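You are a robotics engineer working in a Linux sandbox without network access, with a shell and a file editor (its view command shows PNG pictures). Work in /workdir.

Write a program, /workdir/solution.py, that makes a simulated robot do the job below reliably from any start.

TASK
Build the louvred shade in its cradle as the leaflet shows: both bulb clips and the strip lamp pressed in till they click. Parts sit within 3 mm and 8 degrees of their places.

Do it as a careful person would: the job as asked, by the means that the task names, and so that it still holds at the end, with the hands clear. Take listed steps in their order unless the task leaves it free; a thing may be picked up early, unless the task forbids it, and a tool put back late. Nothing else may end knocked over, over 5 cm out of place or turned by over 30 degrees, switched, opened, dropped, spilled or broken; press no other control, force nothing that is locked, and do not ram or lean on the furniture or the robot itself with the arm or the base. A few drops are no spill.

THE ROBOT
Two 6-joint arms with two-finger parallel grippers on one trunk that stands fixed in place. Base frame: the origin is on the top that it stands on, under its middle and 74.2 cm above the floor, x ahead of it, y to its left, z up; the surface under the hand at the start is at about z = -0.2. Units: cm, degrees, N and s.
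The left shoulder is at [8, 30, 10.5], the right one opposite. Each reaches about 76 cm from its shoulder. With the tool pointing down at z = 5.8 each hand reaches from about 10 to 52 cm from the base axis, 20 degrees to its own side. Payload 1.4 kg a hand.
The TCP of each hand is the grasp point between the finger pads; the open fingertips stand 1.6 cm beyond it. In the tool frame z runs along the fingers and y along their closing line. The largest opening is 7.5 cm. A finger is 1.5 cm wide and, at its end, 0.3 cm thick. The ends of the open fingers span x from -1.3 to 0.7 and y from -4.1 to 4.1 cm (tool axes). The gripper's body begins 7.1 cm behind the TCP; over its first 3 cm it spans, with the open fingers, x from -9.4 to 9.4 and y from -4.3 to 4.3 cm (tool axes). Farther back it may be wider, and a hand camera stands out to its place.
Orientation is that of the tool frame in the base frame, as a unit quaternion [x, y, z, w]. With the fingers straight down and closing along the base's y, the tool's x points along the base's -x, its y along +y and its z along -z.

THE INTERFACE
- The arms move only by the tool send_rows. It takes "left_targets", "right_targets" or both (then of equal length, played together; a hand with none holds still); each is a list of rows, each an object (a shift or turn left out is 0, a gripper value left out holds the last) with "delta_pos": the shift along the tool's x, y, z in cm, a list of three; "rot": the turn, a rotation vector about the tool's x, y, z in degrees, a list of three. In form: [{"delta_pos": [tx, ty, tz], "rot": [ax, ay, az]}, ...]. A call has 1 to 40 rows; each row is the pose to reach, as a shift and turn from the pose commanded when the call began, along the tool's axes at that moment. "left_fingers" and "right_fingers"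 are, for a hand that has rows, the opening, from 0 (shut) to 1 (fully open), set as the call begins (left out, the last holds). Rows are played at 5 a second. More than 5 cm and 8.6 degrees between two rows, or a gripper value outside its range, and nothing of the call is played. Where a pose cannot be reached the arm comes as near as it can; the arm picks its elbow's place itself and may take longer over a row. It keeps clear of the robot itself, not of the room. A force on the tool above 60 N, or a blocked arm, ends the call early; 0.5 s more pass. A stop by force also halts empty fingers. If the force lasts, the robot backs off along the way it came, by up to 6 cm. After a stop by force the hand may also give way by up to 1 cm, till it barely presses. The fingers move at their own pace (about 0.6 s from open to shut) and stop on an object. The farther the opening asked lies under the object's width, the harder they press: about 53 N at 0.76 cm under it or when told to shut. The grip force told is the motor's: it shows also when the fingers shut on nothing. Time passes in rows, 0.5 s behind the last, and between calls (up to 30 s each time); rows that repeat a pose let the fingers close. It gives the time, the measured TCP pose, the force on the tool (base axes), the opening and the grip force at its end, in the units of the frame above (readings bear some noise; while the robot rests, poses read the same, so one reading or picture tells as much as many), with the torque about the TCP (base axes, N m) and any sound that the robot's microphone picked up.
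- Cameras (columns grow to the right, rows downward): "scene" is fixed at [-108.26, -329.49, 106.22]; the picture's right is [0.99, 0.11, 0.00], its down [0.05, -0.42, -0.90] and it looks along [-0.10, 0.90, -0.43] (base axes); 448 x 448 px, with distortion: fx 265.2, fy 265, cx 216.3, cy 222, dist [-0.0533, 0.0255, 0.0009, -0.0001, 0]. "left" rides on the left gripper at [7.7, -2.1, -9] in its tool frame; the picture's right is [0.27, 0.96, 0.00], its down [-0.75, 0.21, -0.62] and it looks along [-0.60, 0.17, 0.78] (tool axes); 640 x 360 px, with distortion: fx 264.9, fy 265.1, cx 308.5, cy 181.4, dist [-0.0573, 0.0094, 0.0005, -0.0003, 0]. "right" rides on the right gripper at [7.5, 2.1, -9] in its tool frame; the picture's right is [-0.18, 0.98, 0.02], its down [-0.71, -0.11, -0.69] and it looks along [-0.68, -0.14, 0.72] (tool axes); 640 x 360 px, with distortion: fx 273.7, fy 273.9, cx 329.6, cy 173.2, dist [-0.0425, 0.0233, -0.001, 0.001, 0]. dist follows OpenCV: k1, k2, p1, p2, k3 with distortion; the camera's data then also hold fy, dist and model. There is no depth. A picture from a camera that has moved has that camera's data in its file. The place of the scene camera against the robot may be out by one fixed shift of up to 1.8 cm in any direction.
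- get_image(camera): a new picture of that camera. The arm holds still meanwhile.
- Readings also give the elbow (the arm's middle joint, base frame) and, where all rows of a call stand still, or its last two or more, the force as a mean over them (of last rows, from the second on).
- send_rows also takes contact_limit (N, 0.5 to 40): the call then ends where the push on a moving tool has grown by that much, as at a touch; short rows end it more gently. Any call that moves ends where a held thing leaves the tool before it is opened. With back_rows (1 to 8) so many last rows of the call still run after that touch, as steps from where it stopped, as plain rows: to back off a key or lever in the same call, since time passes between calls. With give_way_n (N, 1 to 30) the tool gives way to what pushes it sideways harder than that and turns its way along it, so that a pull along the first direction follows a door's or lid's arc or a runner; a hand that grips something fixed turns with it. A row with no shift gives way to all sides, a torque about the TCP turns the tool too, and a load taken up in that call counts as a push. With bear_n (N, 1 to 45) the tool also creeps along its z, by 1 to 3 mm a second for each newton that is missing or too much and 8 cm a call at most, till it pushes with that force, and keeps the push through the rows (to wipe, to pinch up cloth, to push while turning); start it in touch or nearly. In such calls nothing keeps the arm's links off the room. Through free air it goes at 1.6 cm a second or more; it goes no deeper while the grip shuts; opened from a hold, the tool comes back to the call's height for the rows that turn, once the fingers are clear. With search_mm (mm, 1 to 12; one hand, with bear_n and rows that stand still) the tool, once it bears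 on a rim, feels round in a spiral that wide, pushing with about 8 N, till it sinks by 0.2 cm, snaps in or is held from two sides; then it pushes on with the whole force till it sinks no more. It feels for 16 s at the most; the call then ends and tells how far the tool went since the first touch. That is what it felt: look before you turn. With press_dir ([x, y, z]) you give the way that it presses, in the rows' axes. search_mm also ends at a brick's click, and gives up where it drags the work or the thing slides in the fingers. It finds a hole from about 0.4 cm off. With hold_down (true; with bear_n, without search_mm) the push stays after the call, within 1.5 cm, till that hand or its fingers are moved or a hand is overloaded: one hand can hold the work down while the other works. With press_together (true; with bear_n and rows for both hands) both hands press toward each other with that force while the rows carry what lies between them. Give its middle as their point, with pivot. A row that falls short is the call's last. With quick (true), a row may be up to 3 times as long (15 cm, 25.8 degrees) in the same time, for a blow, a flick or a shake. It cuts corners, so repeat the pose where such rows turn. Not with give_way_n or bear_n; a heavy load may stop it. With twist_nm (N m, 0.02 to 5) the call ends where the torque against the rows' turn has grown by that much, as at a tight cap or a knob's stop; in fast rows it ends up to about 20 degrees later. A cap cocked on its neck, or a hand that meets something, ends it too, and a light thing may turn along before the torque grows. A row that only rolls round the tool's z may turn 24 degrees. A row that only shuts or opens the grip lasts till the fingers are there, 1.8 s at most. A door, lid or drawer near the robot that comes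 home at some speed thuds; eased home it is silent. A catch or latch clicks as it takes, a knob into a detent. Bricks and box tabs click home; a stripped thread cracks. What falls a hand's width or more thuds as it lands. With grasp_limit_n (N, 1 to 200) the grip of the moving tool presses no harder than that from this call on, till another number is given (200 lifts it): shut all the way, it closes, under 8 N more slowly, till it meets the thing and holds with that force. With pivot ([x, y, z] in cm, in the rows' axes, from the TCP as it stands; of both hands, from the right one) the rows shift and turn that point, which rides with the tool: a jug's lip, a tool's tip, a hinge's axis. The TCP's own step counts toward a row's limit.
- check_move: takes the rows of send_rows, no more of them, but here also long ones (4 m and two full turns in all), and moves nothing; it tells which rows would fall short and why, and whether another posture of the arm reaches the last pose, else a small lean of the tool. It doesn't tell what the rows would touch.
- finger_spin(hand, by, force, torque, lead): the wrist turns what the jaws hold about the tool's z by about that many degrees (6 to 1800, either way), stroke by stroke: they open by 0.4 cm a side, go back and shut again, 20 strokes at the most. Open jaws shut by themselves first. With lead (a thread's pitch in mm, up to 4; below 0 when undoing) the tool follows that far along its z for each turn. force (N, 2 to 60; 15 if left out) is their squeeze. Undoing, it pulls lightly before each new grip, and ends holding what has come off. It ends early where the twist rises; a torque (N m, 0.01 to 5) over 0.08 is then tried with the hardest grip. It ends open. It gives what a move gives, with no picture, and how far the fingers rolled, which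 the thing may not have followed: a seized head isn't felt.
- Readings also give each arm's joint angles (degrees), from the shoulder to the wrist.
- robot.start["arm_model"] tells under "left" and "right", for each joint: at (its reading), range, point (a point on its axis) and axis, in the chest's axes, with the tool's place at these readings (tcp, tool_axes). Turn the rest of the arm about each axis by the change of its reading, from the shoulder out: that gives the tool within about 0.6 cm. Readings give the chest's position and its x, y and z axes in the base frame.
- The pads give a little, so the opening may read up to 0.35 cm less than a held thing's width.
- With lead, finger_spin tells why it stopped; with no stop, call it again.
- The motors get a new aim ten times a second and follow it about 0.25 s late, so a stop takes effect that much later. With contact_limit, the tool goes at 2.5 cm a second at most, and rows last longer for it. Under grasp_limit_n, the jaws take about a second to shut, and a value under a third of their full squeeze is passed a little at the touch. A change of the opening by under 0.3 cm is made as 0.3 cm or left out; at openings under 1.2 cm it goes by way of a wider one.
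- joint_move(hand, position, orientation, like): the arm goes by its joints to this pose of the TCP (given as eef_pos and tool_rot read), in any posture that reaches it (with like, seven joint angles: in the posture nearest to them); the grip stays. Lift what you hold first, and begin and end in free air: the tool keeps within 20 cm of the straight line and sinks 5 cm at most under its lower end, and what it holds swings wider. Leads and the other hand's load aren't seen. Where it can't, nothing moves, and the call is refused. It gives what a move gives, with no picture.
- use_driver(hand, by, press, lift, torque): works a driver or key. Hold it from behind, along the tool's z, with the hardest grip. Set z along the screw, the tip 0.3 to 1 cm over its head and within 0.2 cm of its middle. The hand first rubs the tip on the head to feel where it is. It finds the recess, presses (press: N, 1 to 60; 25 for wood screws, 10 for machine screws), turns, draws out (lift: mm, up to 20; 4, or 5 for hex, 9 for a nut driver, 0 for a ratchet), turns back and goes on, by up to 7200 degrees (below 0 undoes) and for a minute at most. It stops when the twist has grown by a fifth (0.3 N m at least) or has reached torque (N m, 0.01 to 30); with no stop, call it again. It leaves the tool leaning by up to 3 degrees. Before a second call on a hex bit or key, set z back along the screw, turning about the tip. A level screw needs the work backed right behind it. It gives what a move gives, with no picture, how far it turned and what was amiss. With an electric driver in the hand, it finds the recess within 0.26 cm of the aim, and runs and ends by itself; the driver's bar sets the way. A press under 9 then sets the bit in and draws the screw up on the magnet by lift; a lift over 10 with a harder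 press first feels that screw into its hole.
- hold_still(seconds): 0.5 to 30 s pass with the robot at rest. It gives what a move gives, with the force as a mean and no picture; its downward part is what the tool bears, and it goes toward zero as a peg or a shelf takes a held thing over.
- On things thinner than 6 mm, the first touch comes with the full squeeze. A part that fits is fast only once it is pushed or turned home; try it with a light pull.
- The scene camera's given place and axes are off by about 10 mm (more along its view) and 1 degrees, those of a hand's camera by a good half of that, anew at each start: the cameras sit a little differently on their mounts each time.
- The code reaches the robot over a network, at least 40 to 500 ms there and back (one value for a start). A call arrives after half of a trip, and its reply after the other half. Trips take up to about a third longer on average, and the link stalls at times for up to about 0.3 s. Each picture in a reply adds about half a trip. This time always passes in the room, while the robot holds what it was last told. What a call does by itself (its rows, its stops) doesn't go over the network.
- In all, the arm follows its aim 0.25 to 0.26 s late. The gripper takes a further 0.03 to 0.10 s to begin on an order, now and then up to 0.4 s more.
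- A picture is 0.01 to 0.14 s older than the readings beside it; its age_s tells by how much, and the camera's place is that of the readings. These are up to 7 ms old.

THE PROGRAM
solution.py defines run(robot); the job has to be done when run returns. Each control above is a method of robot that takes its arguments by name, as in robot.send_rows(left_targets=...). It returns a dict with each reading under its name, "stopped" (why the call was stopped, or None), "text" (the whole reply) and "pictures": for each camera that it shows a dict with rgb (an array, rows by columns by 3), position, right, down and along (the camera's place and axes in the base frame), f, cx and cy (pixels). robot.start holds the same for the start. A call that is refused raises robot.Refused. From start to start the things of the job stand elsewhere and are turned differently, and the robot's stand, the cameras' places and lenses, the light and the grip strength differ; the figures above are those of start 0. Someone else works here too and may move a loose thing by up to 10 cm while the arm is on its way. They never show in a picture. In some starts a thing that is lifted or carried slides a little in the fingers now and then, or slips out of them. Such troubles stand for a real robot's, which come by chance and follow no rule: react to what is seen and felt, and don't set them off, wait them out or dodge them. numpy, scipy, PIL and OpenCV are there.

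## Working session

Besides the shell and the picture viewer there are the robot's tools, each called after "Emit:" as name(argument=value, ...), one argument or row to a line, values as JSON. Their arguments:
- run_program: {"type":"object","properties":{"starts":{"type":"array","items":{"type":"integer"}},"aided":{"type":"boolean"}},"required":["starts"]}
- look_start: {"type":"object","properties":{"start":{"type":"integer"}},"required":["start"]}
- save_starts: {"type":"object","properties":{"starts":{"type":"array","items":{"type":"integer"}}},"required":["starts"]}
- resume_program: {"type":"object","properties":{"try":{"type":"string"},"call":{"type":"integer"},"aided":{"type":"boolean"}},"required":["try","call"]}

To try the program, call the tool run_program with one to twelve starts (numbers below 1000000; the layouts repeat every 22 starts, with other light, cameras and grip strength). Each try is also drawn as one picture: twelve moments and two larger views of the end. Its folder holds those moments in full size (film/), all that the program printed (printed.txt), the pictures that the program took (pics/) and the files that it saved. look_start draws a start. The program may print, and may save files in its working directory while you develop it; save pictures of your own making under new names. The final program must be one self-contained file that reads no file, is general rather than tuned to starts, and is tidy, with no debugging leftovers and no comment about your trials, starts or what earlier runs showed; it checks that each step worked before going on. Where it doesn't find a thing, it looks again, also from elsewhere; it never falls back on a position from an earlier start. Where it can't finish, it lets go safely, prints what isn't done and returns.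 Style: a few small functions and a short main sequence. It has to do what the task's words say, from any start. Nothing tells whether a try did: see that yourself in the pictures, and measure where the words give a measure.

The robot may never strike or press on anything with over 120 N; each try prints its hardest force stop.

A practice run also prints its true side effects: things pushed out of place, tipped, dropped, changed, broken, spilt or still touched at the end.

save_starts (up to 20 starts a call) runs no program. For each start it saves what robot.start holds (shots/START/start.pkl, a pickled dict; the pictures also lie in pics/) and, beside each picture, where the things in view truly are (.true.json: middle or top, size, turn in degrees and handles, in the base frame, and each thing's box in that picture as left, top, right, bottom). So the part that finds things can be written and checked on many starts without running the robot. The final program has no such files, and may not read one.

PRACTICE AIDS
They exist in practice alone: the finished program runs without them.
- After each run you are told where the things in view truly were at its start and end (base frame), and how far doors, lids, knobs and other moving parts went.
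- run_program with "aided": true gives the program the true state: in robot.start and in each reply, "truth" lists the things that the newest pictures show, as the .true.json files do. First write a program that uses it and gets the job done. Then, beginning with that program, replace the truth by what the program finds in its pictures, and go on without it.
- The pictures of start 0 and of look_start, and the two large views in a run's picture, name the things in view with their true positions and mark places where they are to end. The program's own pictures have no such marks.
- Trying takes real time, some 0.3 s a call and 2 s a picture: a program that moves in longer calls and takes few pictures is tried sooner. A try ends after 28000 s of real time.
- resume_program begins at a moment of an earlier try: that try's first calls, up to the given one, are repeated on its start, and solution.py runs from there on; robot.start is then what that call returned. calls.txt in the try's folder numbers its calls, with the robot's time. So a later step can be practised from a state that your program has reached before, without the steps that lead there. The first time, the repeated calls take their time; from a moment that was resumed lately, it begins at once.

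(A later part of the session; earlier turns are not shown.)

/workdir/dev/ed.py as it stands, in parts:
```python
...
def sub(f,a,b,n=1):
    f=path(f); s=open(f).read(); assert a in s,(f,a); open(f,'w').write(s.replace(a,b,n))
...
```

```bash
cd /workdir && cat src/a_geom.py src/b_shapes.py src/c_parts.py src/d_kin.py
```

```text
"""Builds the louvred lampshade: trough, reflector, two clips, lamp, two cheeks, six louvres.

The arms calibrate themselves from overlapping hand-camera pictures. Solid models of the parts are
fitted to the edges in the pictures, and one filter keeps arms, cameras and parts consistent.
Units: cm, degrees, N.
"""
import collections
import contextlib
import itertools
import re

import cv2
import numpy as np
from scipy.optimize import linear_sum_assignment
from scipy.spatial import ConvexHull
from scipy.spatial.transform import Rotation


class Trouble(Exception):
    """A step did not work."""


# ---------------------------------------------------------------- poses

def pose(p=(0, 0, 0), R=None):
    T = np.eye(4)
    T[:3, 3] = p
    if R is not None:
        T[:3, :3] = R
    return T


def shift(x=0., y=0., z=0.):
    return pose((x, y, z))


def twist(v):
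    """The pose made of the shift v[:3] and the rotation vector v[3:]."""
    return pose(v[:3], cv2.Rodrigues(np.radians(v[3:]))[0])


def untwist(T):
    return np.r_[T[:3, 3], Rotation.from_matrix(T[:3, :3]).as_rotvec(degrees=True)]


def turn(axis, angle):
    i, j = {'x': (1, 2), 'y': (2, 0), 'z': (0, 1)}[axis]
    c, s = np.cos(np.radians(angle)), np.sin(np.radians(angle))
    T = np.eye(4)
    T[i, i], T[i, j], T[j, i], T[j, j] = c, -s, s, c
    return T


def inv(T):
    return pose(-T[:3, :3].T @ T[:3, 3], T[:3, :3].T)


def apply(T, points):
    return points @ T[:3, :3].T + T[:3, 3]


def apply_each(poses, points):
    return points @ poses[:, :3, :3].swapaxes(1, 2) + poses[:, None, :3, 3]


def scaled(T, scale):
    return pose(T[:3, 3] * scale, T[:3, :3])


def norm(v):
    return np.sqrt(np.sum(np.square(v), -1))


def unit(v):
    return v / (norm(v)[..., None] + 1e-12)


def cross(a, b):
    return a[..., [1, 2, 0]] * b[..., [2, 0, 1]] - a[..., [2, 0, 1]] * b[..., [1, 2, 0]]


DOWN = turn('y', 180)


# ---------------------------------------------------------------- solid models

def hull(vertices):
    """Face planes of a convex solid, and its edges as (start, end, normal, normal)."""
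    h = ConvexHull(vertices)
    planes = h.equations[np.unique(h.equations.round(4) + 0., axis=0, return_index=True)[1]]
    edges = []
    for i, k in itertools.product(range(len(h.simplices)), range(3)):
        j = h.neighbors[i, k]
        if i < j and h.equations[i, :3] @ h.equations[j, :3] < 0.995:
            a, b = np.delete(h.simplices[i], k)
            edges.append((h.points[a], h.points[b], h.equations[i, :3], h.equations[j, :3]))
    return planes, edges


def along(a, b, step):
    n = max(1, round(norm(b - a) / step))
    return a + (b - a) * ((np.arange(n) + 0.5) / n)[:, None]


class Shape:
    """A union of convex solids, with points strung along the edges that a camera can see.

    rings are flat outlines on upward faces; plain solids hide and obstruct but show no edges.
    """

    def __init__(self, solids, rings=(), plain=(), step=0.15):
        self.solids = [np.array(s, float) for s in (*solids, *plain)]
        hulls = [hull(s) for s in self.solids]
        self.planes = np.vstack([p for p, _ in hulls]).astype(np.float32)
        self.first = np.cumsum([0] + [len(p) for p, _ in hulls[:-1]])
        self.corners = np.vstack(self.solids)
        self.low, self.high = self.corners.min(0), self.corners.max(0)
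        self.middle, self.radius, self.step = (self.low + self.high) / 2, norm(self.high - self.low) / 2, step
        self.bounds = box(*zip(self.low, self.high))
        rows, skin = [np.zeros((0, 12))], [self.corners]
        for i, (_, edges) in enumerate(hulls):
            for a, b, n1, n2 in edges:
                skin.append(along(a, b, max(0.6, norm(b - a) / 35)))
                if i < len(solids):
                    p = along(a, b, step)
                    p = p[np.delete(self.distances(p), i, 1).min(1, initial=1) > 0.02]
                    rows.append(np.c_[p, np.tile(np.r_[unit(b - a), n1, n2], (len(p), 1))])
        for ring in rings:
            tangent = unit(np.roll(ring, 1, 0) - np.roll(ring, -1, 0))
            rows.append(np.c_[ring, tangent, np.tile([0, 0, 1, 0, 0, 0], (len(ring), 1))])
        self.points, self.tangents, self.n1, self.n2 = np.split(np.vstack(rows), 4, 1)
        self.sharp = np.sum(self.n1 * self.n2, 1) < 0.6
        skin = np.vstack(skin)
        self.skin = skin[np.unique(np.round(skin / 0.4), axis=0, return_index=True)[1]]

    def heights(self, points):
        return points.astype(np.float32) @ self.planes[:, :3].T + self.planes[:, 3]

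    def distances(self, points):
        """How far each point lies outside each solid (negative: inside)."""
        return np.maximum.reduceat(self.heights(points), self.first, axis=1)

    def clearance(self, points, reach):
        near = points[np.all((points > self.low - reach) & (points < self.high + reach), 1)]
        return min(reach, self.distances(near).min()) if len(near) else reach

    def beyond(self, clouds):
        """For each cloud of points, a distance that it keeps at the least."""
        return np.maximum.reduceat(self.heights(clouds).min(1), self.first, axis=1).min(1)

    def hides(self, eye, points, margin):
        """Which of the points lie behind the shape, grown by margin, as seen from eye."""
        ends = (np.array([self.low - 0.2, self.high + 0.2]) - eye)[:, None] / (points - eye + 1e-9)
        hit = np.maximum(ends.min(0).max(1), 0) < np.minimum(ends.max(0).min(1), 1)
        if hit.any():
            a, b = self.heights(eye[None]) - margin, self.heights(points[hit]) - margin
            t = a / (a - b + np.float32(1e-12))
            enter = np.maximum.reduceat(np.where(a >= b, t, 0), self.first, axis=1)
            leave = np.minimum.reduceat(np.where(a < b, t, 1), self.first, axis=1)
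            hit[hit] = (enter < leave).any(1)
        return hit

    def facing(self, eye):
        """Indices of the edge points on outlines and on sharp edges turned towards eye."""
        f1, f2 = (np.sum((eye - self.points) * n, 1) > 0 for n in (self.n1, self.n2))
        return np.nonzero((f1 != f2) | (f1 & self.sharp))[0]


def apart(a, poses, b, reach):
    """Distances, up to reach, of shape a at each of the poses from shape b."""
    gaps, middles = np.full(len(poses), float(reach)), apply_each(poses, a.middle[None])[:, 0]
    near = np.nonzero(norm(middles - np.clip(middles, b.low, b.high)) < 1.1 * a.radius + reach)[0]
    if len(near):
        for i in near[b.beyond(apply_each(poses[near], a.bounds)) < reach]:
            gaps[i] = min(b.clearance(apply(poses[i], a.skin), reach),
                          a.clearance(apply(np.linalg.inv(poses[i]), b.skin), reach))
    return gaps


def box(xs, ys, zs):
    return np.array(list(itertools.product(xs, ys, zs)), float)


def slab(xs, outline):
    """An outline in the y-z plane, extruded along x."""
    return np.array([(x, y, z) for x in xs for y, z in outline], float)


def circle(x, y, z, r, n=12):
    a = np.arange(n) * 2 * np.pi / n
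    return np.c_[x + r * np.cos(a), y + r * np.sin(a), np.full(n, z)]


def rod(*sections):
    """A round solid along x, from (x, radius) pairs."""
    return np.vstack([circle(0, 0, x, r, 20)[:, ::-1] for x, r in sections])


def mirrored(axes, *solids):
    signs = itertools.product(*[(1, -1) if a in axes else (1,) for a in 'xyz'])
    return [s * sign for sign in signs for s in solids]


def lying(shape, T):
    """The shape turned by T, with its middle over the origin and its lowest point on the table."""
    return shift(*-apply(T, shape.middle)[:2], -apply(T, shape.corners)[:, 2].min()) @ T


# ---------------------------------------------------------------- the kit at scale 1, and the robot's body

PIN_X, CHEEK_X, LOUVRE_XS = 11.0, 13.11, (-8, -4.8, -1.6, 1.6, 4.8, 8)
RIM, SLOT_FLOOR, PIN_TOP = 5.58, 4.37, 1.52


def trough_shape():
    arc = [(np.sin(a), np.cos(a)) for a in np.radians(np.arange(0, 91, 18))]
    bend = [slab((-14, 14), [(1.85 + r * s, 2.35 - r * c) for s, c in pair for r in (2.35, 2.05)])
            for pair in zip(arc, arc[1:])]
    wall = (3.9, 4.2)
    teeth = [box(xs, wall, (SLOT_FLOOR, RIM))
             for xs in ((-1.435, 1.435), (1.765, 4.635), (4.965, 7.835), (8.165, 12.645), (13.575, 14))]
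    pin = np.vstack([circle(PIN_X, 0, z, r) for z, r in ((0.3, 0.29), (1.2, 0.29), (PIN_TOP, 0.17))])
    return Shape([box((-14, 14), (-1.85, 1.85), (0, 0.3)), *mirrored('xy', *teeth[1:]), *mirrored('x', pin),
                  *mirrored('y', *bend, box((-14, 14), wall, (2.35, SLOT_FLOOR)), teeth[0])])


def cradle_shape():
    post = slab((7.42, 9.59), [(4.31, 1.03), (5.59, 1.03), (5.59, 4.47), (4.59, 4.47), (4.31, 3.93)])
    stop = slab((-2.38, 2.38), [(14.12, 1.03), (15.2, 1.03), (15.2, 3.07), (14.4, 3.07), (14.12, 2.52)])
    return Shape([box((-15.2, 15.2), (-5.59, 5.59), (0, 1.03)), *mirrored('xy', post),
                  *mirrored('x', stop[:, [1, 0, 2]])],
                 [circle(x, y, 1.03, 0.315) for x in (-12.52, 0, 12.52) for y in (-4.6, 4.6)])


def plate(thickness, *halves):
    """An upright plate made of the given half outlines and their mirror images."""
    return Shape([np.vstack(mirrored('y', slab((-thickness / 2, thickness / 2), half))) for half in halves])


def finger_shape(direction):
    cuts = [box(xs, ys, [z]) * [1, direction, 1] for z, xs, ys in (
        (1.35, (-0.58, 0.59), (-0.05, 0.28)), (-1.27, (-2.98, 0.6), (0.09, 0.75)),
        (-4.95, (-6.35, 0.6), (0.3, 2.29)), (-5, (-8.8, 0.6), (0.4, 2.3)), (-7.1, (-9.2, 0.6), (0.4, 2.5)))]
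    return Shape([np.vstack(cuts[:2]), np.vstack(cuts[1:3])], plain=[np.vstack(cuts[2:])])


def pinches(point, axis, width, depth, tilts, cost=0):
    """Grips that close along an axis of a part, with the fingertips reaching depth beyond the point."""
    upright = {'x': turn('z', 90), 'y': np.eye(4), 'z': turn('z', 90) @ turn('x', 90)}[axis]
    return [Grip(pose(point) @ upright @ turn('y', 180 + tilt) @ turn('z', flip) @ shift(z=depth - FINGER_TIP),
                 width, cost + (abs(tilt) if len(tilts) < 12 else 0) / 3) for tilt in tilts for flip in (0, 180)]


Grip = collections.namedtuple('Grip', 'pose width cost')


class Kind:
    """A sort of thing: its shape and colour, how it may lie, how it is gripped, and turns that leave it the same."""

    def __init__(self, name, shape, warmth=(), lightness=(0, 9), rests=(), grips=(), rolls=(0,)):
        self.name, self.shape, self.warmth, self.lightness, self.grips = name, shape, warmth, lightness, grips
        self.rests = [lying(shape, T) for T in (np.eye(4), *rests)]
        self.twins = [turn('z', yaw) @ turn('x', roll) for yaw in (0, 180) for roll in rolls]


FINGER_TIP = 1.4
LEANING, ALL_ROUND = range(-40, 41, 10), range(-180, 180, 10)
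NEUTRAL, WARM = (-0.09, 0.1), (0.05, 1)

TROUGH = Kind('trough', trough_shape(), WARM,
              grips=[g for y in (-4.05, 4.05) for g in pinches((0, y, RIM - 1), 'y', 0.3, 1.4, LEANING)])
REFLECTOR = Kind('reflector', Shape(
    [box((-12.4, 12.4), (-1.6, 1.6), (0, 0.1)),
     *mirrored('y', slab((-9.5, 9.5), [(1.6, 0), (2.49, 1.26), (2.39, 1.32), (1.53, 0.1)]))],
    mirrored('x', circle(PIN_X, 0, 0.1, 0.35))), NEUTRAL, (1.2, 9),
    grips=[g._replace(cost=g.cost + 3 * abs(x * np.sign(g.pose[0, 0]) - 6))
           for x in (-6, 0, 6) for g in pinches((x, 0, 1.26), 'y', 4.98, 0.5, LEANING)])
CLIP = Kind('clip', Shape(
    [box((-0.88, 0.88), (-1.38, 1.38), (0, 1.32)), *mirrored('y', box((-0.88, 0.88), (0.7, 1.38), (1.32, 2.87)))],
    step=0.1), NEUTRAL, (0.1, 2.2), [turn('y', 90), turn('x', 90), turn('x', 180)],
    pinches((0, 0, 1.6), 'y', 2.76, 0.45, ALL_ROUND, 5) + pinches((0, 0, 1.6), 'y', 2.76, 0.7, (-10, 0, 10))
    + pinches((0, 0, 0.8), 'x', 1.76, 0.45, ALL_ROUND, 25)
    + [g for y in (-0.9, 0.9) for g in pinches((0, y, 1.43), 'z', 2.87, 0.45, ALL_ROUND, 30)])
LAMP = Kind('lamp', Shape([rod((-9.8, 0.8), (-9.43, 1.25), (9.43, 1.25), (9.8, 0.8)),
                           *mirrored('x', rod((9.8, 0.6), (11.57, 0.6)))]), NEUTRAL, (1.2, 9),
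            [turn('y', 4), turn('y', 8)],
            [Grip(turn('x', roll) @ g.pose, g.width, g.cost + abs(roll) / 8)
             for roll in LEANING for g in pinches((0, 0, 0), 'y', 2.5, 0.9, LEANING)], range(-50, 51, 10))
LAMP.rests.append(shift(z=2.2))
CHEEK = Kind('cheek', plate(0.78, [(4.68, 4.02), (4.68, 5.92), (4.05, 6.55)],
                            [(1.87, 0), (2.82, 0.25), (3.52, 0.95), (3.77, 1.9), (3.77, 4.02)]), WARM,
             rests=[turn('y', 90)], grips=pinches((0, 0, 5.55), 'x', 0.78, 1.1, LEANING))
LOUVRE = Kind('louvre', plate(0.2, [(4.68, 0.42), (4.68, 2.58), (4.4, 2.86)], [(3.63, 0), (3.83, 0.42)]), (0.15, 1),
              rests=[turn('y', 90)], grips=pinches((0, 0, 1.9), 'x', 0.2, 1, LEANING))
CRADLE = Kind('cradle', cradle_shape(), WARM)
RACK = Kind('rack', Shape([box((-12, 12), (-4, 4), (0, 0.4)), *mirrored('y', box((-12, 12), (2.5, 3.5), (0.4, 1.6)))]))
RACK_SLOTS = {CHEEK: (-10.5, 10.5), LOUVRE: (-7.5, -4.5, -1.5, 1.5, 4.5, 7.5)}
FULL_RACK = Kind('rack', Shape(RACK.shape.solids + [solid + [x, 0, 0.41] for kind, xs in RACK_SLOTS.items()
                                                    for x in xs for solid in kind.shape.solids]), WARM)
PACKET = Kind('packet', Shape([box((-5, 5), (-2.4, 2.4), (0, 2.8))]), (-1, -0.13), rests=[turn('x', 90), turn('y', 90)])
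# Things to keep off: the row of easels before the back wall, a side wall, the mast with the arms' feet, a parked arm.
EASEL = Kind('easel', Shape([], plain=[box((-90, 90), (19, 60), (0, 90))] + [
    slab(xs, [(0.3, 0), (19, 26), (60, 0)]) for xs in ((-90, -44), (-23.5, 23.5), (44, 90))]))
WALL = Kind('wall', Shape([], plain=[box((0, 40), (-90, 90), (0, 90))]))
FEET = Kind('feet', Shape([], plain=[box((-9, 5.5), (-7, 7), (0, 10)), box((-9, 4.5), (-5.5, 5.5), (9, 70)),
                                     *mirrored('y', box((2, 10.5), (19, 41), (0, 1)), box((0, 12), (24, 36), (1, 16)))]))
IDLE_ARM = Shape([], plain=[box((-16, 28), (-7.5, 7.5), (0, 45))])
HAND = {1: finger_shape(1), -1: finger_shape(-1),
        0: Shape([], plain=[box((-9.4, 0.6), (-5, 5), (-8.8, -6.3)), box((-8.5, -1.5), (-3, 3), (-20, -8.8))])}
WRIST_MOTOR = Shape([], plain=[box((-9.7, 3.5), (-3.5, 3.5), (-3.5, 10.8))])
CAMERA = Shape([], plain=[box((-1.4, 1.4), (-1.4, 1.4), (-2.4, 0.6))])


# ---------------------------------------------------------------- kinematics

UPPER_ARM, FOREARM, WRIST, CRANK = 26.4, 25.224, 7.4, 13.76
TOOL = np.array([4.4, 0, 16.63])
LINKS = [((0, 0, 0), 'z', 0), ((2, 0, 0), 'y', 0), ((0, 0, UPPER_ARM), 'y', -CRANK),
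         ((0, 0, FOREARM), 'y', CRANK), ((0, 0, WRIST), 'x', 0), ((0, 0, 0), 'z', 0)]
MASSES = np.array([0, 1.4, 1.0, 0.45, 0.4, 0.7])
MASS_CENTRES = np.array([0, 13, 12, 6, 1, 7.])
LOWEST = np.array([-148, -88, 24, -88, -88, -118.])
HIGHEST = np.array([148, 118, 175, 88, 88, 118.])
LEANS = np.radians([0, 1, 2, 3, 4, 6, 8, 11, 15, 30])
STIFFNESS = np.radians([80, 80, 80, 10, 10, 10])    # N m per degree


class Chain:
    """The joints of one arm, with the same sense of turning for both arms."""

    def __init__(self, side):
        self.side = side
        self.sign = 1 if side == 'right' else -1
        self.base = np.array([6, -30 * self.sign, 10.5])

    def links(self, q):
        frames, T = [], pose(self.base)
        for (offset, axis, bias), angle in zip(LINKS, q):
            step = turn(axis, angle + bias)
            step[:3, 3] = offset
            T = T @ step
            frames.append(T)
        return np.array(frames)

    def tool(self, q):
        return self.links(q)[-1] @ pose(TOOL)

    def screws(self, q, about=np.zeros(3)):
        """Per joint, the shift of the point `about` and the turn that one degree gives (6 x 6)."""
        frames = self.links(q)
        axes = frames[range(6), :3, ['xyz'.index(axis) for _, axis, _ in LINKS]]
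        return np.c_[np.radians(cross(axes, about - frames[:, :3, 3])), axes].T

    def weight(self, q):
        """The torque of the arm's own weight on each joint (N m)."""
        frames = self.links(q)
        force = np.outer(MASSES, [0, 0, -9.81])
        centre = frames[:, :3, 3] + frames[:, :3, 2] * MASS_CENTRES[:, None]
        wrench = np.cumsum(np.c_[np.degrees(force), cross(centre, force)][::-1], 0)[::-1]
        return np.sum(wrench * self.screws(q).T, 1) / 100

    def solve(self, T, error):
        """Joint angles for tool poses (... x 4 x 4), and by how much the tool has to lean outwards to get there."""
        R, tip = T[..., :3, :3], T[..., :3, 3] - self.base
        wrist = tip - R @ TOOL
        heading = np.arctan2(wrist[..., 1:2], wrist[..., :1])
        c, s = np.cos(heading), np.sin(heading)
        ahead, aside = c * R[..., 0, :] + s * R[..., 1, :], c * R[..., 1, :] - s * R[..., 0, :]
        pitch = np.arctan2(ahead[..., 2:], R[..., 2, 2:]) % (2 * np.pi)
        tip, wrist = (p[..., 2:] + 1j * (c * p[..., :1] + s * p[..., 1:2] - 2) for p in (tip, wrist))
        reach = tip + (wrist - WRIST * np.exp(1j * pitch) - tip) * np.exp(-1j * LEANS)
        elbow = np.arccos(np.clip((abs(reach) ** 2 - UPPER_ARM ** 2 - FOREARM ** 2) / (2 * UPPER_ARM * FOREARM), -1, 1))
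        shoulder = np.angle(reach / (UPPER_ARM + FOREARM * np.exp(1j * elbow)))
        q = [heading, shoulder, elbow, pitch - LEANS - shoulder - elbow, -np.arcsin(np.clip(aside[..., 2:], -1, 1)),
             np.arctan2(aside[..., :1], aside[..., 1:2])]
        q = np.degrees(np.stack(np.broadcast_arrays(*q), -1)) + [0, 0, CRANK, -CRANK, 0, 0]
        first = np.argmax((q[..., 2] > LOWEST[2] + error[2]) & (q[..., 3] < HIGHEST[3] + error[3]) | (LEANS > 0.5), -1)
        return np.take_along_axis(q, first[..., None, None], -2)[..., 0, :], np.degrees(LEANS[first])

    def read(self, reply):
        """Joint angles from a reply, sharpened by its finer reading of the tool's position."""
        j = reply[self.side + '_joint angles']
        q = np.array([self.sign * j[0], j[1], j[3], j[4], self.sign * (j[5] - 90), self.sign * j[6]])
        p = self.tool(q)[:3, 3]
        J = np.radians(self.screws(q, p)[:3])
        return q + J.T @ np.linalg.solve(J @ J.T + 0.03 * np.eye(3), reply[self.side + '_eef_pos'] - p)
```

```bash
cd /workdir && cat src/f_world.py src/e_view.py | head -330; cat dev/core.py dev/t9.py dev/x1.py
```

```text
# ---------------------------------------------------------------- the estimate of arms and things

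SIDES = ('left', 'right')
# Errors of an arm: joint offsets, sag per N m, gear play, shift of its base, camera mount, finger gap.
OFFSET, SAG, PLAY, BASE, MOUNT, GAP = (slice(*s) for s in ((0, 6), (6, 12), (12, 18), (18, 21), (21, 27), (27, 28)))
ARM_MEAN = np.r_[[0] * 6, [0.04] * 3, [0.25] * 3, [0.13] * 6, [0] * 9, -0.12]
ARM_SPREAD = np.r_[[1.5] * 3, [3] * 3, [0.03] * 3, [0.15] * 3, [0.08] * 6, [0.2] * 3, 0.5, 0.5, 1, [0.5] * 3, 0.03]
WOBBLE = np.tile([0.04, 0.04, 0.04, 0.08, 0.08, 0.08], 2)    # joint error of a single picture


def spin_matrix(T):
    """How shifts and turns (degrees) along the axes of T move a body, about the origin (6 x 6)."""
    R = T[:3, :3]
    return np.block([[R, np.radians(cross(T[:3, 3], R.T).T)], [np.zeros((3, 3)), np.radians(R)]])


class Body:
    """A thing whose pose is kept relative to its parent: another body, a hand's side, or None."""

    def __init__(self, kind, index):
        self.kind, self.shape, self.index = kind, kind and kind.shape, index
        self.parent = self.home = self.size = None


class Jaw:
    """A finger, or with no direction the body of the gripper."""

    def __init__(self, side, direction, shape):
        self.side, self.direction, self.shape, self.size = side, direction, shape, 1


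class World:
    """Mean and covariance of the arms' errors, the kit's scale and the poses of the bodies.

    Poses are in the table's frame, on which the robot's stand sits a little high or askew.
    """

    def __init__(self):
        self.chains = {side: Chain(side) for side in SIDES}
        self.mounts, self.postures, self.known, self.bodies = {}, {}, {}, []
        self.x = np.r_[1, ARM_MEAN, ARM_MEAN]
        self.P = np.diag(np.r_[0.05, ARM_SPREAD, ARM_SPREAD] ** 2)
        self.errors = {side: 1 + len(ARM_MEAN) * i + np.arange(len(ARM_MEAN)) for i, side in enumerate(SIDES)}
        self.jaws = {side: [Jaw(side, d, shape) for d, shape in HAND.items()] for side in SIDES}
        self.stand = self.add(None)
        self.put(self.stand, None, shift(z=0.4), [0.001, 0.001, 0.6, 0.5, 0.5, 0.001])

    def add(self, kind):
        self.bodies.append(Body(kind, len(self.x) + np.arange(6)))
        self.x = np.pad(self.x, (0, 6))
        self.P = np.pad(self.P, (0, 6))
        self.P[-6:, -6:] = np.eye(6)
        self.known = {}
        return self.bodies[-1]

    def put(self, body, parent, T, spread, frame=None):
        """Takes the body to be at T, riding on parent, give or take spread."""
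        body.parent, body.home = parent, inv(self.pose(parent)) @ T
        self.x[body.index], self.known = 0, {}
        self.P[body.index, :] = self.P[:, body.index] = 0
        self.loosen(body, spread, frame)

    def loosen(self, body, spread, frame=None):
        """Adds doubt about a body's pose: shifts and turns along the frame, by default a level one at its middle."""
        frame = pose(self.middle(body)) if frame is None else frame
        root = np.linalg.solve(spin_matrix(self.pose(body)), spin_matrix(frame)) * spread
        self.P[np.ix_(body.index, body.index)] += root @ root.T

    def middle(self, body):
        return apply(self.pose(body), body.shape.middle * self.size(body) if body.shape else np.zeros(3))

    def save(self):
        return self.x.copy(), self.P.copy(), [(b.parent, b.home, b.size) for b in self.bodies]

    def restore(self, saved):
        self.x, self.P, self.known = saved[0].copy(), saved[1].copy(), {}
        for body, state in zip(self.bodies, saved[2]):
            body.parent, body.home, body.size = state

    def note(self, postures):
        self.postures, self.known = postures, {}

    @property
    def scale(self):
        return self.x[0]

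    def size(self, thing):
        return thing.size or self.scale

    def sized_pose(self, thing):
        return self.pose(thing) * np.r_[[self.size(thing)] * 3, 1]

    def located(self):
        return [b for b in self.bodies if b.shape and b.home is not None]

    def solids(self):
        return self.located() + sum(self.jaws.values(), [])

    def misreading(self, side, load):
        """True joint angles minus their readings."""
        e = self.x[self.errors[side]]
        return e[OFFSET] + e[SAG] * load + e[PLAY] * np.tanh(load / 0.2)

    def base(self, side):
        return self.pose(self.stand) @ pose(self.x[self.errors[side][BASE]])

    def mount(self, side):
        return self.mounts[side] @ twist(self.x[self.errors[side][MOUNT]])

    def pose(self, thing, view=None):
        """Pose of a body, a jaw, a side's tool or a view's camera: now, or when the view was taken."""
        return self.linearised(thing, view)[0]

    def linearised(self, thing, view):
        """Pose of a thing, and its motion per unit of the state and of the view's wobble."""
        if (thing, view) not in self.known:
            self.known[thing, view] = self.derive(thing, view)
        T, J = self.known[thing, view]
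        return T, J.copy()

    def derive(self, thing, view):
        postures = view.postures if view else self.postures
        if thing is None:
            return np.eye(4), np.zeros((6, len(self.x) + 12))
        if isinstance(thing, Body):
            T, J = self.linearised(thing.parent, view)
            T = T @ thing.home @ pose(self.x[thing.index[:3]])
            J[:, thing.index] = spin_matrix(T)
            return T @ twist(self.x[thing.index] * [0, 0, 0, 1, 1, 1]), J
        if isinstance(thing, View):
            T, J = self.linearised(thing.side, thing)
            T = T @ self.mount(thing.side)
            J[:, self.errors[thing.side][MOUNT]] = spin_matrix(T)
            return T, J
        if isinstance(thing, Jaw):
            T, J = self.linearised(thing.side, view)
            i = self.errors[thing.side][GAP][0]
            J[:3, i] = T[:3, 1] * thing.direction / 2
            return T @ shift(y=thing.direction * (postures[thing.side][2] + self.x[i]) / 2), J
        (q, load, _), index, own = postures[thing], self.errors[thing], 6 * SIDES.index(thing) + np.arange(6)
        q = q + self.misreading(thing, load) + (view.wobble[own] if view else 0)
        base, J = self.base(thing), self.linearised(self.stand, None)[1]
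        S = spin_matrix(base) @ self.chains[thing].screws(q)
        J[:, index[OFFSET]] = J[:, len(self.x) + own] = S
        J[:, index[SAG]], J[:, index[PLAY]], J[:3, index[BASE]] = S * load, S * np.tanh(load / 0.2), base[:3, :3]
        return base @ self.chains[thing].tool(q), J

    def in_sight(self, view, points, own=None, solids=None):
        """Which of the points are in the picture and not hidden."""
        C = self.pose(view)
        seen = view.shows(apply(inv(C), points))
        for thing in self.solids() if solids is None else solids:
            if seen.any():
                back, size = inv(self.pose(thing, view)), self.size(thing)
                margin = 0.06 if isinstance(thing, Jaw) and thing is not own else -0.02
                seen[seen] = ~thing.shape.hides(apply(back, C[:3, 3]) / size, apply(back, points[seen]) / size, margin)
        return seen

    def adjust(self, views, measure, blurs):
        """Moves the estimate to agree with the views. measure(blur) gives the evidence for one round."""
        n, prior, certainty = len(self.x), self.x.copy(), np.linalg.inv(self.P)
        columns = {v: np.r_[:n, n + 12 * i:n + 12 * i + 12] for i, v in enumerate(views)}
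        for blur in blurs:
            evidence = measure(blur)
            for fade in (1, 0.8, 0.6):
                H = np.diag(np.r_[np.zeros(n), np.tile(WOBBLE ** -2, len(views))])
                H[:n, :n] = certainty
                g = H @ np.concatenate([prior - self.x] + [-v.wobble for v in views])
                for item in evidence:
                    rows, misses, motions = item.equations(self, blur * fade)
                    A = np.zeros((rows.shape[1], len(H)))
                    for view, motion in motions:
                        A[:, columns[view]] += motion
                    used = np.nonzero(A.any(0))[0]
                    A = A[:, used]
                    H[np.ix_(used, used)] += A.T @ (rows.T @ rows) @ A
                    g[used] += A.T @ (rows.T @ misses)
                step = np.linalg.solve(H, g)
                self.x, self.known = self.x + step[:n], {}
                for view in views:
                    view.wobble = view.wobble + step[columns[view][n:]]
        self.P = np.linalg.inv(H)[:n, :n]

    def fit(self, views, things, blurs=(4, 2, 1.2)):
        def measure(blur):
            outlines = [Outline(self, v, t, int(2.5 * blur) + 1) for v in views for t in things]
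            return [o for o in outlines if len(o.points) > 5]
        self.adjust(views, measure, blurs)

    def adopt(self, view):
        """Makes the joint errors found in a fresh view those of the arm."""
        own, index = 6 * SIDES.index(view.side) + np.arange(6), self.errors[view.side][OFFSET]
        self.x[index] += view.wobble[own]
        self.P[index, index] += WOBBLE[own] ** 2
        view.wobble, self.known = np.zeros(12), {}

    def support(self, views, thing):
        """How well the pictures bear out the thing's edges (0 by chance, 1 at best)."""
        marks = np.concatenate([Outline(self, v, thing, 6).marks() for v in views])
        return marks.sum() / (len(marks) + 10)


class Outline:
    """Evidence: the visible edge points of a thing in one view, and the picture's edges near them."""

    def __init__(self, world, view, thing, reach):
        self.view, self.thing = view, thing
        shape, size = thing.shape, world.size(thing)
        T = world.pose(thing, view)
        M = inv(world.pose(view)) @ T
        i = shape.facing(inv(M)[:3, 3] / size)
        uv = view.pixels(apply(M, shape.points[i] * size))
        run = view.pixels(apply(M, (shape.points[i] + shape.tangents[i] * shape.step) * size)) - uv
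        keep = np.diff(np.cumsum(np.minimum(norm(run) / 3, 1)).astype(int), prepend=0) > 0
        keep[keep] = world.in_sight(view, apply(T, shape.points[i[keep]] * size), thing)
        self.points, self.uv, self.normal = shape.points[i[keep]], uv[keep], unit(run[keep])[:, ::-1] * [1, -1]
        self.offset = self.clear = np.zeros((0, 1))
        if keep.any():
            self.offset, self.clear = view.edges_near(self.uv, self.normal, reach)

    def marks(self):
        hit = np.max(self.clear * np.exp(-0.5 * self.offset ** 2), 1)
        return hit - 0.2 * (self.clear.sum(1) - hit)

    def equations(self, world, blur):
        (C, camera_motion), (T, motion) = world.linearised(self.view, None), world.linearised(self.thing, self.view)
        arm = self.points @ T[:3, :3].T
        points = arm * world.size(self.thing) + T[:3, 3]
        local = apply(inv(C), points)
        miss = self.offset - np.sum((self.view.pixels(local) - self.uv) * self.normal, 1)[:, None]
        odds = self.clear * np.exp(-0.5 * (miss / blur) ** 2)
        total = odds.sum(1) + 1e-9
        trust = total / (total + 0.25)
        weight = np.sqrt(trust / (1.5 + trust.sum() / 100)) / max(0.6 * blur, 0.6)
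        slope = self.normal * self.view.focal / local[:, 2:]
        slope = np.c_[slope, -np.sum(slope * local[:, :2], 1) / local[:, 2]] @ C[:3, :3].T
        rows = np.c_[slope, cross(points, slope), np.sum(slope * arm, 1)]
        growth = np.eye(1, motion.shape[1]) * (self.thing.size is None)
        return (rows * weight[:, None], np.sum(odds * miss, 1) / total * weight,
                [(self.view, np.vstack([motion - camera_motion, growth]))])


class Overlap:
    """Evidence: rays of two views that point at the same spots, and so have to meet."""

    def __init__(self, views, rays):
        self.views, self.rays = views, rays

    def equations(self, world, blur):
        (A, motion_a), (B, motion_b) = (world.linearised(v, None) for v in self.views)
        a, b, t = self.rays[0] @ A[:3, :3].T, self.rays[1] @ B[:3, :3].T, A[:3, 3] - B[:3, 3]
        per_pixel = np.hypot(norm(cross(a, t)), norm(cross(b, t))) / self.views[0].focal[0]
        n = cross(a, b)
        miss = n @ t / per_pixel
        n -= np.outer(n @ t, t) / (t @ t)
        weight = 1 / (1 + (miss / blur) ** 2) / max(blur, 0.6)
        rows = np.c_[n, cross(a, cross(b, t)) + cross(A[:3, 3], n)] * (weight / per_pixel)[:, None]
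        return rows, -miss * weight, list(zip(self.views, (motion_a, -motion_b)))


# ---------------------------------------------------------------- pictures

OPPONENT = np.float32([[0.33, 0.34, 0.33], [0.9, -0.9, 0], [0.35, 0.35, -0.7]])


def sample(image, uv):
    uv = uv.astype(np.float32)
    out = cv2.remap(image, uv.reshape(len(uv), -1, 2), None, cv2.INTER_LINEAR)
    return out.reshape(uv.shape[:-1] + image.shape[2:])


class View:
    """One picture of a hand camera, with the state of both arms when it was taken."""

    def __init__(self, side, picture, postures, white=1):
        self.side, self.postures = side, postures
        self.rgb = np.asarray(picture['rgb'], np.uint8)
        self.grey = white * np.percentile(self.rgb[::4, ::4].mean(2), 50)
        self.focal = np.array([picture['f'], picture.get('fy', picture['f'])])
        self.centre = np.array([picture['cx'], picture['cy']])
        self.lens = np.array(picture.get('dist', [0] * 5), float)
        self.size = np.array(self.rgb.shape[1::-1])
        self.wobble, self.edges = np.zeros(12), None
        colour = cv2.GaussianBlur(cv2.transform(self.rgb.astype(np.float32), 32 * OPPONENT), (0, 0), 0.7)
        self.colour = colour.astype(np.int16)
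        self.grain = np.percentile(norm(cv2.Sobel(colour, -1, 1, 0, scale=1 / 8)[::3, ::3]), 40) + 5

    def pixels(self, points):
        """Where points, given in the camera's axes, show in the picture."""
        xy = np.clip(points[..., :2] / np.maximum(points[..., 2:], 0.01), -1.8, 1.8)
        k1, k2, p1, p2, _ = self.lens
        r2 = np.minimum(np.sum(xy * xy, -1, keepdims=True), 3)
        bend = 1 + k1 * r2 + k2 * r2 * r2 + 2 * (xy @ [p2, p1])[..., None]
        return (xy * bend + r2 * [p2, p1]) * self.focal + self.centre

    def shows(self, points):
        uv = self.pixels(points)
        return (points[..., 2] > 2) & np.all((uv > 3) & (uv < self.size - 4), -1)

    def rays(self, uv):
        xy = cv2.undistortPoints(((uv - self.centre) / self.focal)[:, None], np.eye(3), self.lens)
        return unit(np.c_[xy[:, 0], np.ones(len(uv))])

    def edges_near(self, uv, normal, reach):
        """Offsets (px) and clearness (0 to 1) of the picture's edges along each point's normal."""
        tangent = normal[:, ::-1] * [1, -1]
        steps = np.arange(-reach - 2, reach + 3)
        grid = (uv[:, None, None] + steps[:, None, None] * normal[:, None, None]
                + np.array([-1.5, 0, 1.5])[:, None] * tangent[:, None, None])
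        before, on, after = np.moveaxis(sample(self.colour, grid).astype(np.float32), 2, 0)
        profile = before + on + after
        across, lengthwise = norm(profile[:, 2:] - profile[:, :-2]) / 6, norm(after - before)[:, 2:-2] / 3
        left, mid, right = across[:, :-2], across[:, 1:-1], across[:, 2:]
        strength = np.maximum(mid - 1.3 * lengthwise, 0) * ((mid > left) & (mid >= right))
        offset = steps[2:-2] + np.clip(0.5 * (right - left) / (2 * mid - left - right + 1e-6), -0.5, 0.5)
        clear = strength ** 2 / (strength ** 2 + (3 * self.grain) ** 2)
        best = np.argsort(-clear, 1)[:, :2 + reach // 2]
        return np.take_along_axis(offset, best, 1), np.take_along_axis(clear, best, 1)


import sys,pickle,time,glob,os,json; sys.path.insert(0,'/workdir/dev')
os.environ.setdefault('OPENBLAS_NUM_THREADS','1')
from show import *
for f in sorted(glob.glob('/workdir/src/*.py'))+['/workdir/dev/rec.py']: exec(compile(open(f).read(),f,'exec'))
DEV={}
def stream(f):
    f=open(f,'rb'); L=[]
    while True:
        try: L.append(pickle.load(f))
        except Exception: return L
def readlog(run): return stream(f'{run}/log.pkl')
def getpic(run,L,n,side):
    p=dict(L[n][2]['pictures'][side]); k=sum(side in e[2]['pictures'] for e in L[n+1:]); fs=sorted(glob.glob(f'{run}/pics/*_{side}.png'),key=lambda f:int(os.path.basename(f).split('_')[0])); p['rgb']=cv2.imread(fs[-1-k])[...,::-1].copy(); return p
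class Run:
    def __init__(s,name):
        s.d=glob.glob(f'/workdir/runs/{name}*')[0] if not os.path.isdir(f'/workdir/runs/{name}') else f'/workdir/runs/{name}'; s.L=readlog(s.d); s.looks=dict(stream(s.d+'/looks.pkl'))
        m=__import__('re').search(r"'call': (\d+)",open(s.d+'/solution.py').read()); s.n0=int(m[1]) if m else 0
    def pic(s,n):
        side=list(s.L[n-s.n0][2]['pictures'])[0]; return getpic(s.d,s.L,n-s.n0,side)
    def look(s,n):
        W,side,pic,po,body,beside=loads(s.looks[n]); return W,View(side,s.pic(n),po),body,list(beside)
    def ck(s,i): return loads(open(glob.glob(f'{s.d}/ck{i}_*.pkl')[0],'rb').read())
def survey_of(name):
    R=Run(name); b=R.ck(0); views=[]
    for n,side,po,wob in pickle.load(open(R.d+'/survey.pkl','rb')):
        v=View(side,R.pic(n),po,b.arms[SIDES.index(side)].white); v.wobble=wob; v.n=n; views.append(v)
    th=[]
    for e in R.L[:n+1]:
        for t in e[2].get('truth') or []:
            if not any(t['name']==o['name'] and norm(np.array(t['centre'])-o['centre'])<.6 for o in th): th.append(t)
    return R,b,views,th
def crop_to(W,v,things,im,z,pad=25):
    uv=np.vstack([v.pixels(apply(inv(W.pose(v))@W.sized_pose(t),t.shape.corners)) for t in things]); lo=np.clip(uv.min(0)-pad,0,v.size-20)*z; hi=np.clip(uv.max(0)+pad,20,v.size)*z
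    return im[int(lo[1]):int(hi[1]),int(lo[0]):int(hi[0])]
def at_look(name,n):
    """(run, bench, fitting) as they were after the look n"""
    R=Run(name); i=max(int(f.split('/ck')[1].split('_')[0]) for f in glob.glob(R.d+'/ck*') if int(f.split('_')[-1][:-4])<n); b=R.ck(i)
    W,v,body,_=R.look(n); w=b.world; mp=dict(zip(W.bodies,w.bodies)); x,P,st=W.save(); w.restore((x,P,[(mp.get(p,p),h,s) for p,h,s in st])); w.note(W.postures)
    for a in b.arms: a.reading,a.torque,a.gap=W.postures[a.side]
    f=Fitting(b,b.parts[i],SEATS[i]); a=b.arms[SIDES.index(v.side)]; f.plan=Plan(0,a,min(f.part.kind.grips,key=lambda g:abs(g.width*w.scale-a.gap))._replace(width=a.gap),4,None); f.view=v
    return R,b,f
exec(open('/workdir/dev/core.py').read())
for r in glob.glob('runs/015*')+['runs/014_start3']:
    b=Run(r[5:]).ck(1)
    for a in b.arms: a.snags=[]
    W=b.world; E=[x for x in W.bodies if x.kind is EASEL][0]; W.put(E,None,W.pose(E)@shift(x=(inv(W.pose(E))@W.pose(b.cradle))[0,3]-3),FIXED)
    if r.endswith('t5'): W.put(b.parts[3],None,shift(54.6,-39.3)@turn('z',20)@CLIP.rests[1],FIXED)
    print(r)
    for i in (1,2,3,4):
        f=Fitting(b,b.parts[i],SEATS[i])
        try: f.lost or f.decide()
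        except Trouble as e: print(i,e)
        W.put(f.part,f.base,f.place(),FIXED)
def _probe(b):
    a=b.arms[0]; W=b.world; rng=np.random.default_rng(1); out=[]
    for arm in b.arms: arm.settle(); arm.follow([arm.mirror(PARK)],gap=4.7)
    while len(out)<330:
        p=rng.uniform([5,2,1.5],[22,45,6]); T=pose(p,Rotation.from_rotvec(np.r_[rng.normal(size=2)*.35,0]).as_matrix())@turn('z',rng.uniform(0,360))@DOWN
        U=shift(3,0,4)@T; q,lean=a.chain.solve(np.array([T,U]),np.zeros(6))
        if lean.any() or np.minimum(q-LOWEST,HIGHEST-q).min()<2: continue
        c=min(apart(s,P,FEET.shape,20)[0] for s,P in bulk(a,q[:1],4.7))
        if not -1.5<c<3.5: continue
        back=inv(a.chain.tool(a.aim)); rows=[{'delta_pos':m[:3],'rot':m[3:]} for m in (untwist(back@X).tolist() for X in (U,T))]
        try: t=b.robot.check_move(left_targets=rows)['text']
        except b.robot.Refused as e: t='REF '+str(e)
        out.append((q[0],t))
    _pk.dump(out,open('probe.pkl','wb')); raise SystemError('probed')
Bench.survey=_probe
```

```bash
cd /workdir && cat dev/rec.py dev/build.py dev/ed.py dev/l; python - <<'E'
import pickle,collections,re
P=pickle.load(open('runs/016_start21/probe.pkl','rb'))
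c=collections.Counter(re.sub(r'[-\d.]+','#',t)[:230] for q,t in P)
for k,v in c.most_common(12): print(v,k)
E
```

```text
import pickle as _pk, time as _tm, traceback as _tb, io as _io, base64 as _b64, zlib as _zl
cv2.setNumThreads(1)
np.set_printoptions(precision=2, suppress=True, linewidth=250)
REC = None
class Recorder:
    def __init__(s, robot, n=0):
        s.r = robot; s.start = robot.start; s.Refused = robot.Refused; s.f = open('log.pkl', 'wb'); s.n = n; s.truth = []; s.out = open('log.txt', 'w'); s.views = open('looks.pkl', 'wb'); s.log('start', {}, s.start)
    def log(s, name, kw, r):
        r = dict(r); r['pictures'] = {k: {a: b for a, b in p.items() if a != 'rgb'} for k, p in (r.get('pictures') or {}).items()}
        s.truth = r.get('truth') or s.truth
        _pk.dump((name, kw, r), s.f); s.f.flush()
        odd = [l for l in r['text'].split('\n') if not l.startswith(('left_', 'right_', 'chest', 'clock', 'left joints', 'right joints', 'taken', 'truth', 'stops so far', 'head'))]
        if odd and name not in ('start', 'get_image') and REC: log('  TEXT', ' | '.join(odd)[:300])
    def __getattr__(s, name):
        if name.startswith('__'): raise AttributeError(name)
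        def call(**kw):
            r = getattr(s.r, name)(**kw); s.n += 1; s.log(name, kw, r); return r
        return call
def log(*a):
    t = ' '.join(f'{x:.2f}' if isinstance(x, (float, np.floating)) else '[' + ' '.join(f'{y:.2f}' if i < 3 else f'{y:.1f}' for i, y in enumerate(x)) + ']' if isinstance(x, np.ndarray) and x.ndim == 1 else str(x) for x in a)
    if REC: print(REC.n, t, file=REC.out, flush=True)
    else: print(t)
def log_found(w, b, score, least, state):
    w.restore(state); log('find', b.kind.name, score, least, w.middle(b) if b.home is not None else '')
def log_trouble(t):
    log('TROUBLE', t); DEV['troubles'] = DEV.get('troubles', 99) - 1
    if DEV['troubles'] < 0: raise SystemError('too many troubles')
def log_truth(f):
    tr = [t for t in REC.truth if t['name'].endswith('trough')]; ps = [t for t in REC.truth if t['name'].endswith(f.part.kind.name) or f.part.kind.name in t['name']]
    if not tr or not ps: return ''
    m = apply(inv(f.world.pose(f.world.stand)), f.world.middle(f.part)); p = min(ps, key=lambda t: norm(t['centre'] - m)); t = tr[0]
    if p is t: return f"T{t['centre']} {t['yaw']} {t['tilt']}"
    R = f.world.pose(f.base)[:3, :3]; s = f.world.scale
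    d = (np.array(p['centre']) - t['centre']) @ R + [-f.seat.x * s, 0, (RIM / 2 - f.seat.z - f.part.shape.middle[2]) * s]
    return f"T({d[0]:.2f} {d[1]:.2f} {d[2]:.2f} y{(p['yaw'] - t['yaw'] + 90) % 180 - 90:.0f} t{p['tilt']})"
def overlay(world, view, things, z=1.5, g=0.6):
    im = cv2.resize(np.uint8(255 * (np.arange(256) / 255) ** g)[view.rgb], None, fx=z, fy=z, interpolation=cv2.INTER_CUBIC)
    for t in things:
        o = Outline(world, view, t, 6)
        for (u, v), m in zip(o.uv, o.marks()):
            cv2.circle(im, (int((u + .5) * z), int((v + .5) * z)), 1 if z > 1.6 else 0, (0, 255, 0) if m > 0.3 else (255, 0, 255), -1)
    return im
def _shared():
    g = {k: v for k, v in globals().items() if isinstance(v, (Kind, Shape)) or isinstance(v, type) and v.__module__ == Kind.__module__}
    g.update({k + '.shape': v.shape for k, v in list(g.items()) if isinstance(v, Kind)}); g.update({f'HAND{k}': v for k, v in HAND.items()}); g['robot'] = REC
    return g
def dumps(o):
    ids = {id(v): k for k, v in _shared().items() if v is not None}; b = _io.BytesIO()
    class P(_pk.Pickler):
        def persistent_id(s, o): return ids.get(id(o))
    P(b).dump(o); return _zl.compress(b.getvalue(), 1)
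def loads(b):
    g = _shared()
    class U(_pk.Unpickler):
        def persistent_load(s, k): return g[k]
    return U(_io.BytesIO(_zl.decompress(b))).load()
def log_view(world, view, body, beside, scores):
    log('  view', body.kind.name, np.array(scores), np.array([world.support([view], b) for b in beside]))
    pic = dict(f=view.focal[0], fy=view.focal[1], cx=view.centre[0], cy=view.centre[1], dist=view.lens); k = world.known; world.known = {}
    if REC: _pk.dump((REC.n, dumps((world, view.side, pic, view.postures, body, beside))), REC.views); REC.views.flush()
    world.known = k
_Bench, _run, _fit = Bench, run, Fitting.run
def _fitrun(f):
    i = f.bench.parts.index(f.part)
    if i < DEV.get('from', 0) or i in DEV.get('skip', ()): return
    for v in f.bench.models.values(): v.rgb = v.colour = None; v.edges = (0, 0, 0, v.edges[3])
    f.world.known = {}; open(f'ck{i}_{REC.n}.pkl', 'wb').write(dumps(f.bench)); log(f'=== {i}', f.part.kind.name, f'cpu {_tm.process_time():.0f}')
    if i >= DEV.get('to', 99): raise SystemError('end of the test')
    _fit(f)
Fitting.run = _fitrun
_assign = Bench.assign
Bench.assign = lambda b, I: I[0] > DEV.get('from', -1) and _assign(b, I)
_look, _survey, VIEWS = Arm.look, Bench.survey, []
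def _lookrec(a):
    v = _look(a)
    if VIEWS is not None and 'state' not in DEV: VIEWS.append((REC.n, v))
    return v
def _surveyrec(b):
    global VIEWS
    _survey(b); _pk.dump([(n, v.side, v.postures, v.wobble) for n, v in VIEWS], open('survey.pkl', 'wb')); VIEWS = None
    for a in b.arms: log('lag', a.lag[:6].round(2).tolist(), a.lag[12:])
Arm.look, Bench.survey = _lookrec, _surveyrec
_play = Arm.play
def _playrec(a, aims, gap=None):
    r0, a0 = a.reading, a.aim
    _play(a, aims, gap)
    _pk.dump(dict(n=REC.n, side=a.side, r0=r0, a0=a0, aims=np.array(aims), r=a.reading, w=a.chain.weight(a.reading), held=a.held and a.held.kind.name, bias=a.lag), open('ctl.pkl', 'ab'))
Arm.play = _playrec
def run(robot):
    global REC
    REC = Recorder(robot, DEV.get('call', 0))
    if 'state' in DEV:
        b = loads(_b64.b64decode(DEV['state']))
        Bench.__init__ = lambda s, r: s.__dict__.update(b.__dict__); Bench.survey = lambda s: None
    try: _run(REC)
    except SystemError as e: print(e)
    except Exception: print(_tb.format_exc()[-900:]); log(_tb.format_exc())
    log(f'END cpu {_tm.process_time():.0f}')
"""build.py final | dev [k=v ...] [ck=runs/xxx:i]"""
import sys,glob,re,base64,os
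os.chdir('/workdir')
src=''.join(open(f).read() for f in sorted(glob.glob('src/*.py')))
if sys.argv[1]=='final':
    src=''.join(l for l in src.splitlines(True) if not re.match(r'\s*log(_\w+)?[( ]',l))
else:
    DEV={}
    for a in sys.argv[2:]:
        k,v=a.split('=')
        if k=='ck':
            r,i=v.split(':'); f=glob.glob(f'runs/{r}/ck{i}_*.pkl')[0]
            DEV.update({'from':int(i),'call':int(f.split('_')[-1][:-4]),'state':base64.b64encode(open(f,'rb').read()).decode()}); print('resume',r,DEV['call'])
        elif k=='x': src+='\n'+open(v).read()
        else: DEV[k]=eval(v)
    src="import os; os.environ['OPENBLAS_NUM_THREADS']='1'\n"+src+open('dev/rec.py').read()+f'DEV = {DEV!r}\n'
compile(src,'solution.py','exec'); open('solution.py','w').write(src)
import re,glob
def path(f): return glob.glob(f'/workdir/src/{f}_*.py')[0] if len(f)==1 else f
def sub(f,a,b,n=1):
    f=path(f); s=open(f).read(); assert a in s,(f,a); open(f,'w').write(s.replace(a,b,n))
def redef(f,name,new):
    """replace the def/class called name by new"""
    f=path(f); L=open(f).read().split('\n'); I=[i for i,l in enumerate(L) if re.match(rf'\s*(def|class) {name}\b',l)]; assert len(I)==1,(name,I); i=I[0]
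    ind=len(L[i])-len(L[i].lstrip()); j=i+1
    while j<len(L) and (not L[j].strip() or len(L[j])-len(L[j].lstrip())>ind): j+=1
    if new:
        while not L[j-1].strip(): j-=1
    L[i:j]=new.strip('\n').split('\n') if new else []; open(f,'w').write('\n'.join(L))
#!/bin/bash
# l run from to [grep -v pattern]
awk -v a=$2 -v b=$3 '$1>=a && $1<=b' /workdir/runs/$1/log.txt | grep -v "head pan" | grep -Ev "${4:-XXXX}" | uniq | head -${5:-60} | cut -c1-170 | sed 's/-0\.00/0/g; s/0\.00/0/g; s/-0\.0\b/0/g; s/\b0\.0\b/0/g; s/\b0\./\./g; s/ \[\]//; s/\[0 0 0 0 0 0\]/=/'
272 every row is in reach
23 left hand would fall short: row # (row #: the arm would meet the robot's body; short by # cm and # degrees; no clear posture reaches the last pose from here; it does with the tool turned by [#, #, #] degrees about the base axes)
16 left hand would fall short: row # (row #: the arm would meet the robot's body; short by # cm and # degrees; no clear posture reaches the last pose from here)
7 left hand would fall short: row #, # (row #: the arm would meet the robot's body; short by # cm and # degrees; no clear posture reaches the last pose from here)
4 left hand would fall short: row #, # (row #: the arm would meet the robot's body; short by # cm and # degrees; no clear posture reaches the last pose from here; it does with the tool turned by [#, #, #] degrees about the base axes
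3 left hand would fall short: row #, # (row #: the arm would meet the robot's body; short by # cm and # degrees; another posture of the arm reaches the last pose)
3 left hand would fall short: row #, # (row #: joint # at its end (# is at the shoulder); short by # cm and # degrees; another posture of the arm reaches the last pose)
1 left hand would fall short: row # (row #: the arm would meet the robot's body; short by # cm and # degrees; another posture of the arm reaches the last pose)
1 left hand would fall short: row #, # (row #: joint # at its end (# is at the shoulder); short by # cm and # degrees; no clear posture reaches the last pose from here; it does with the tool turned by [#, #, #] degrees about the bas
```

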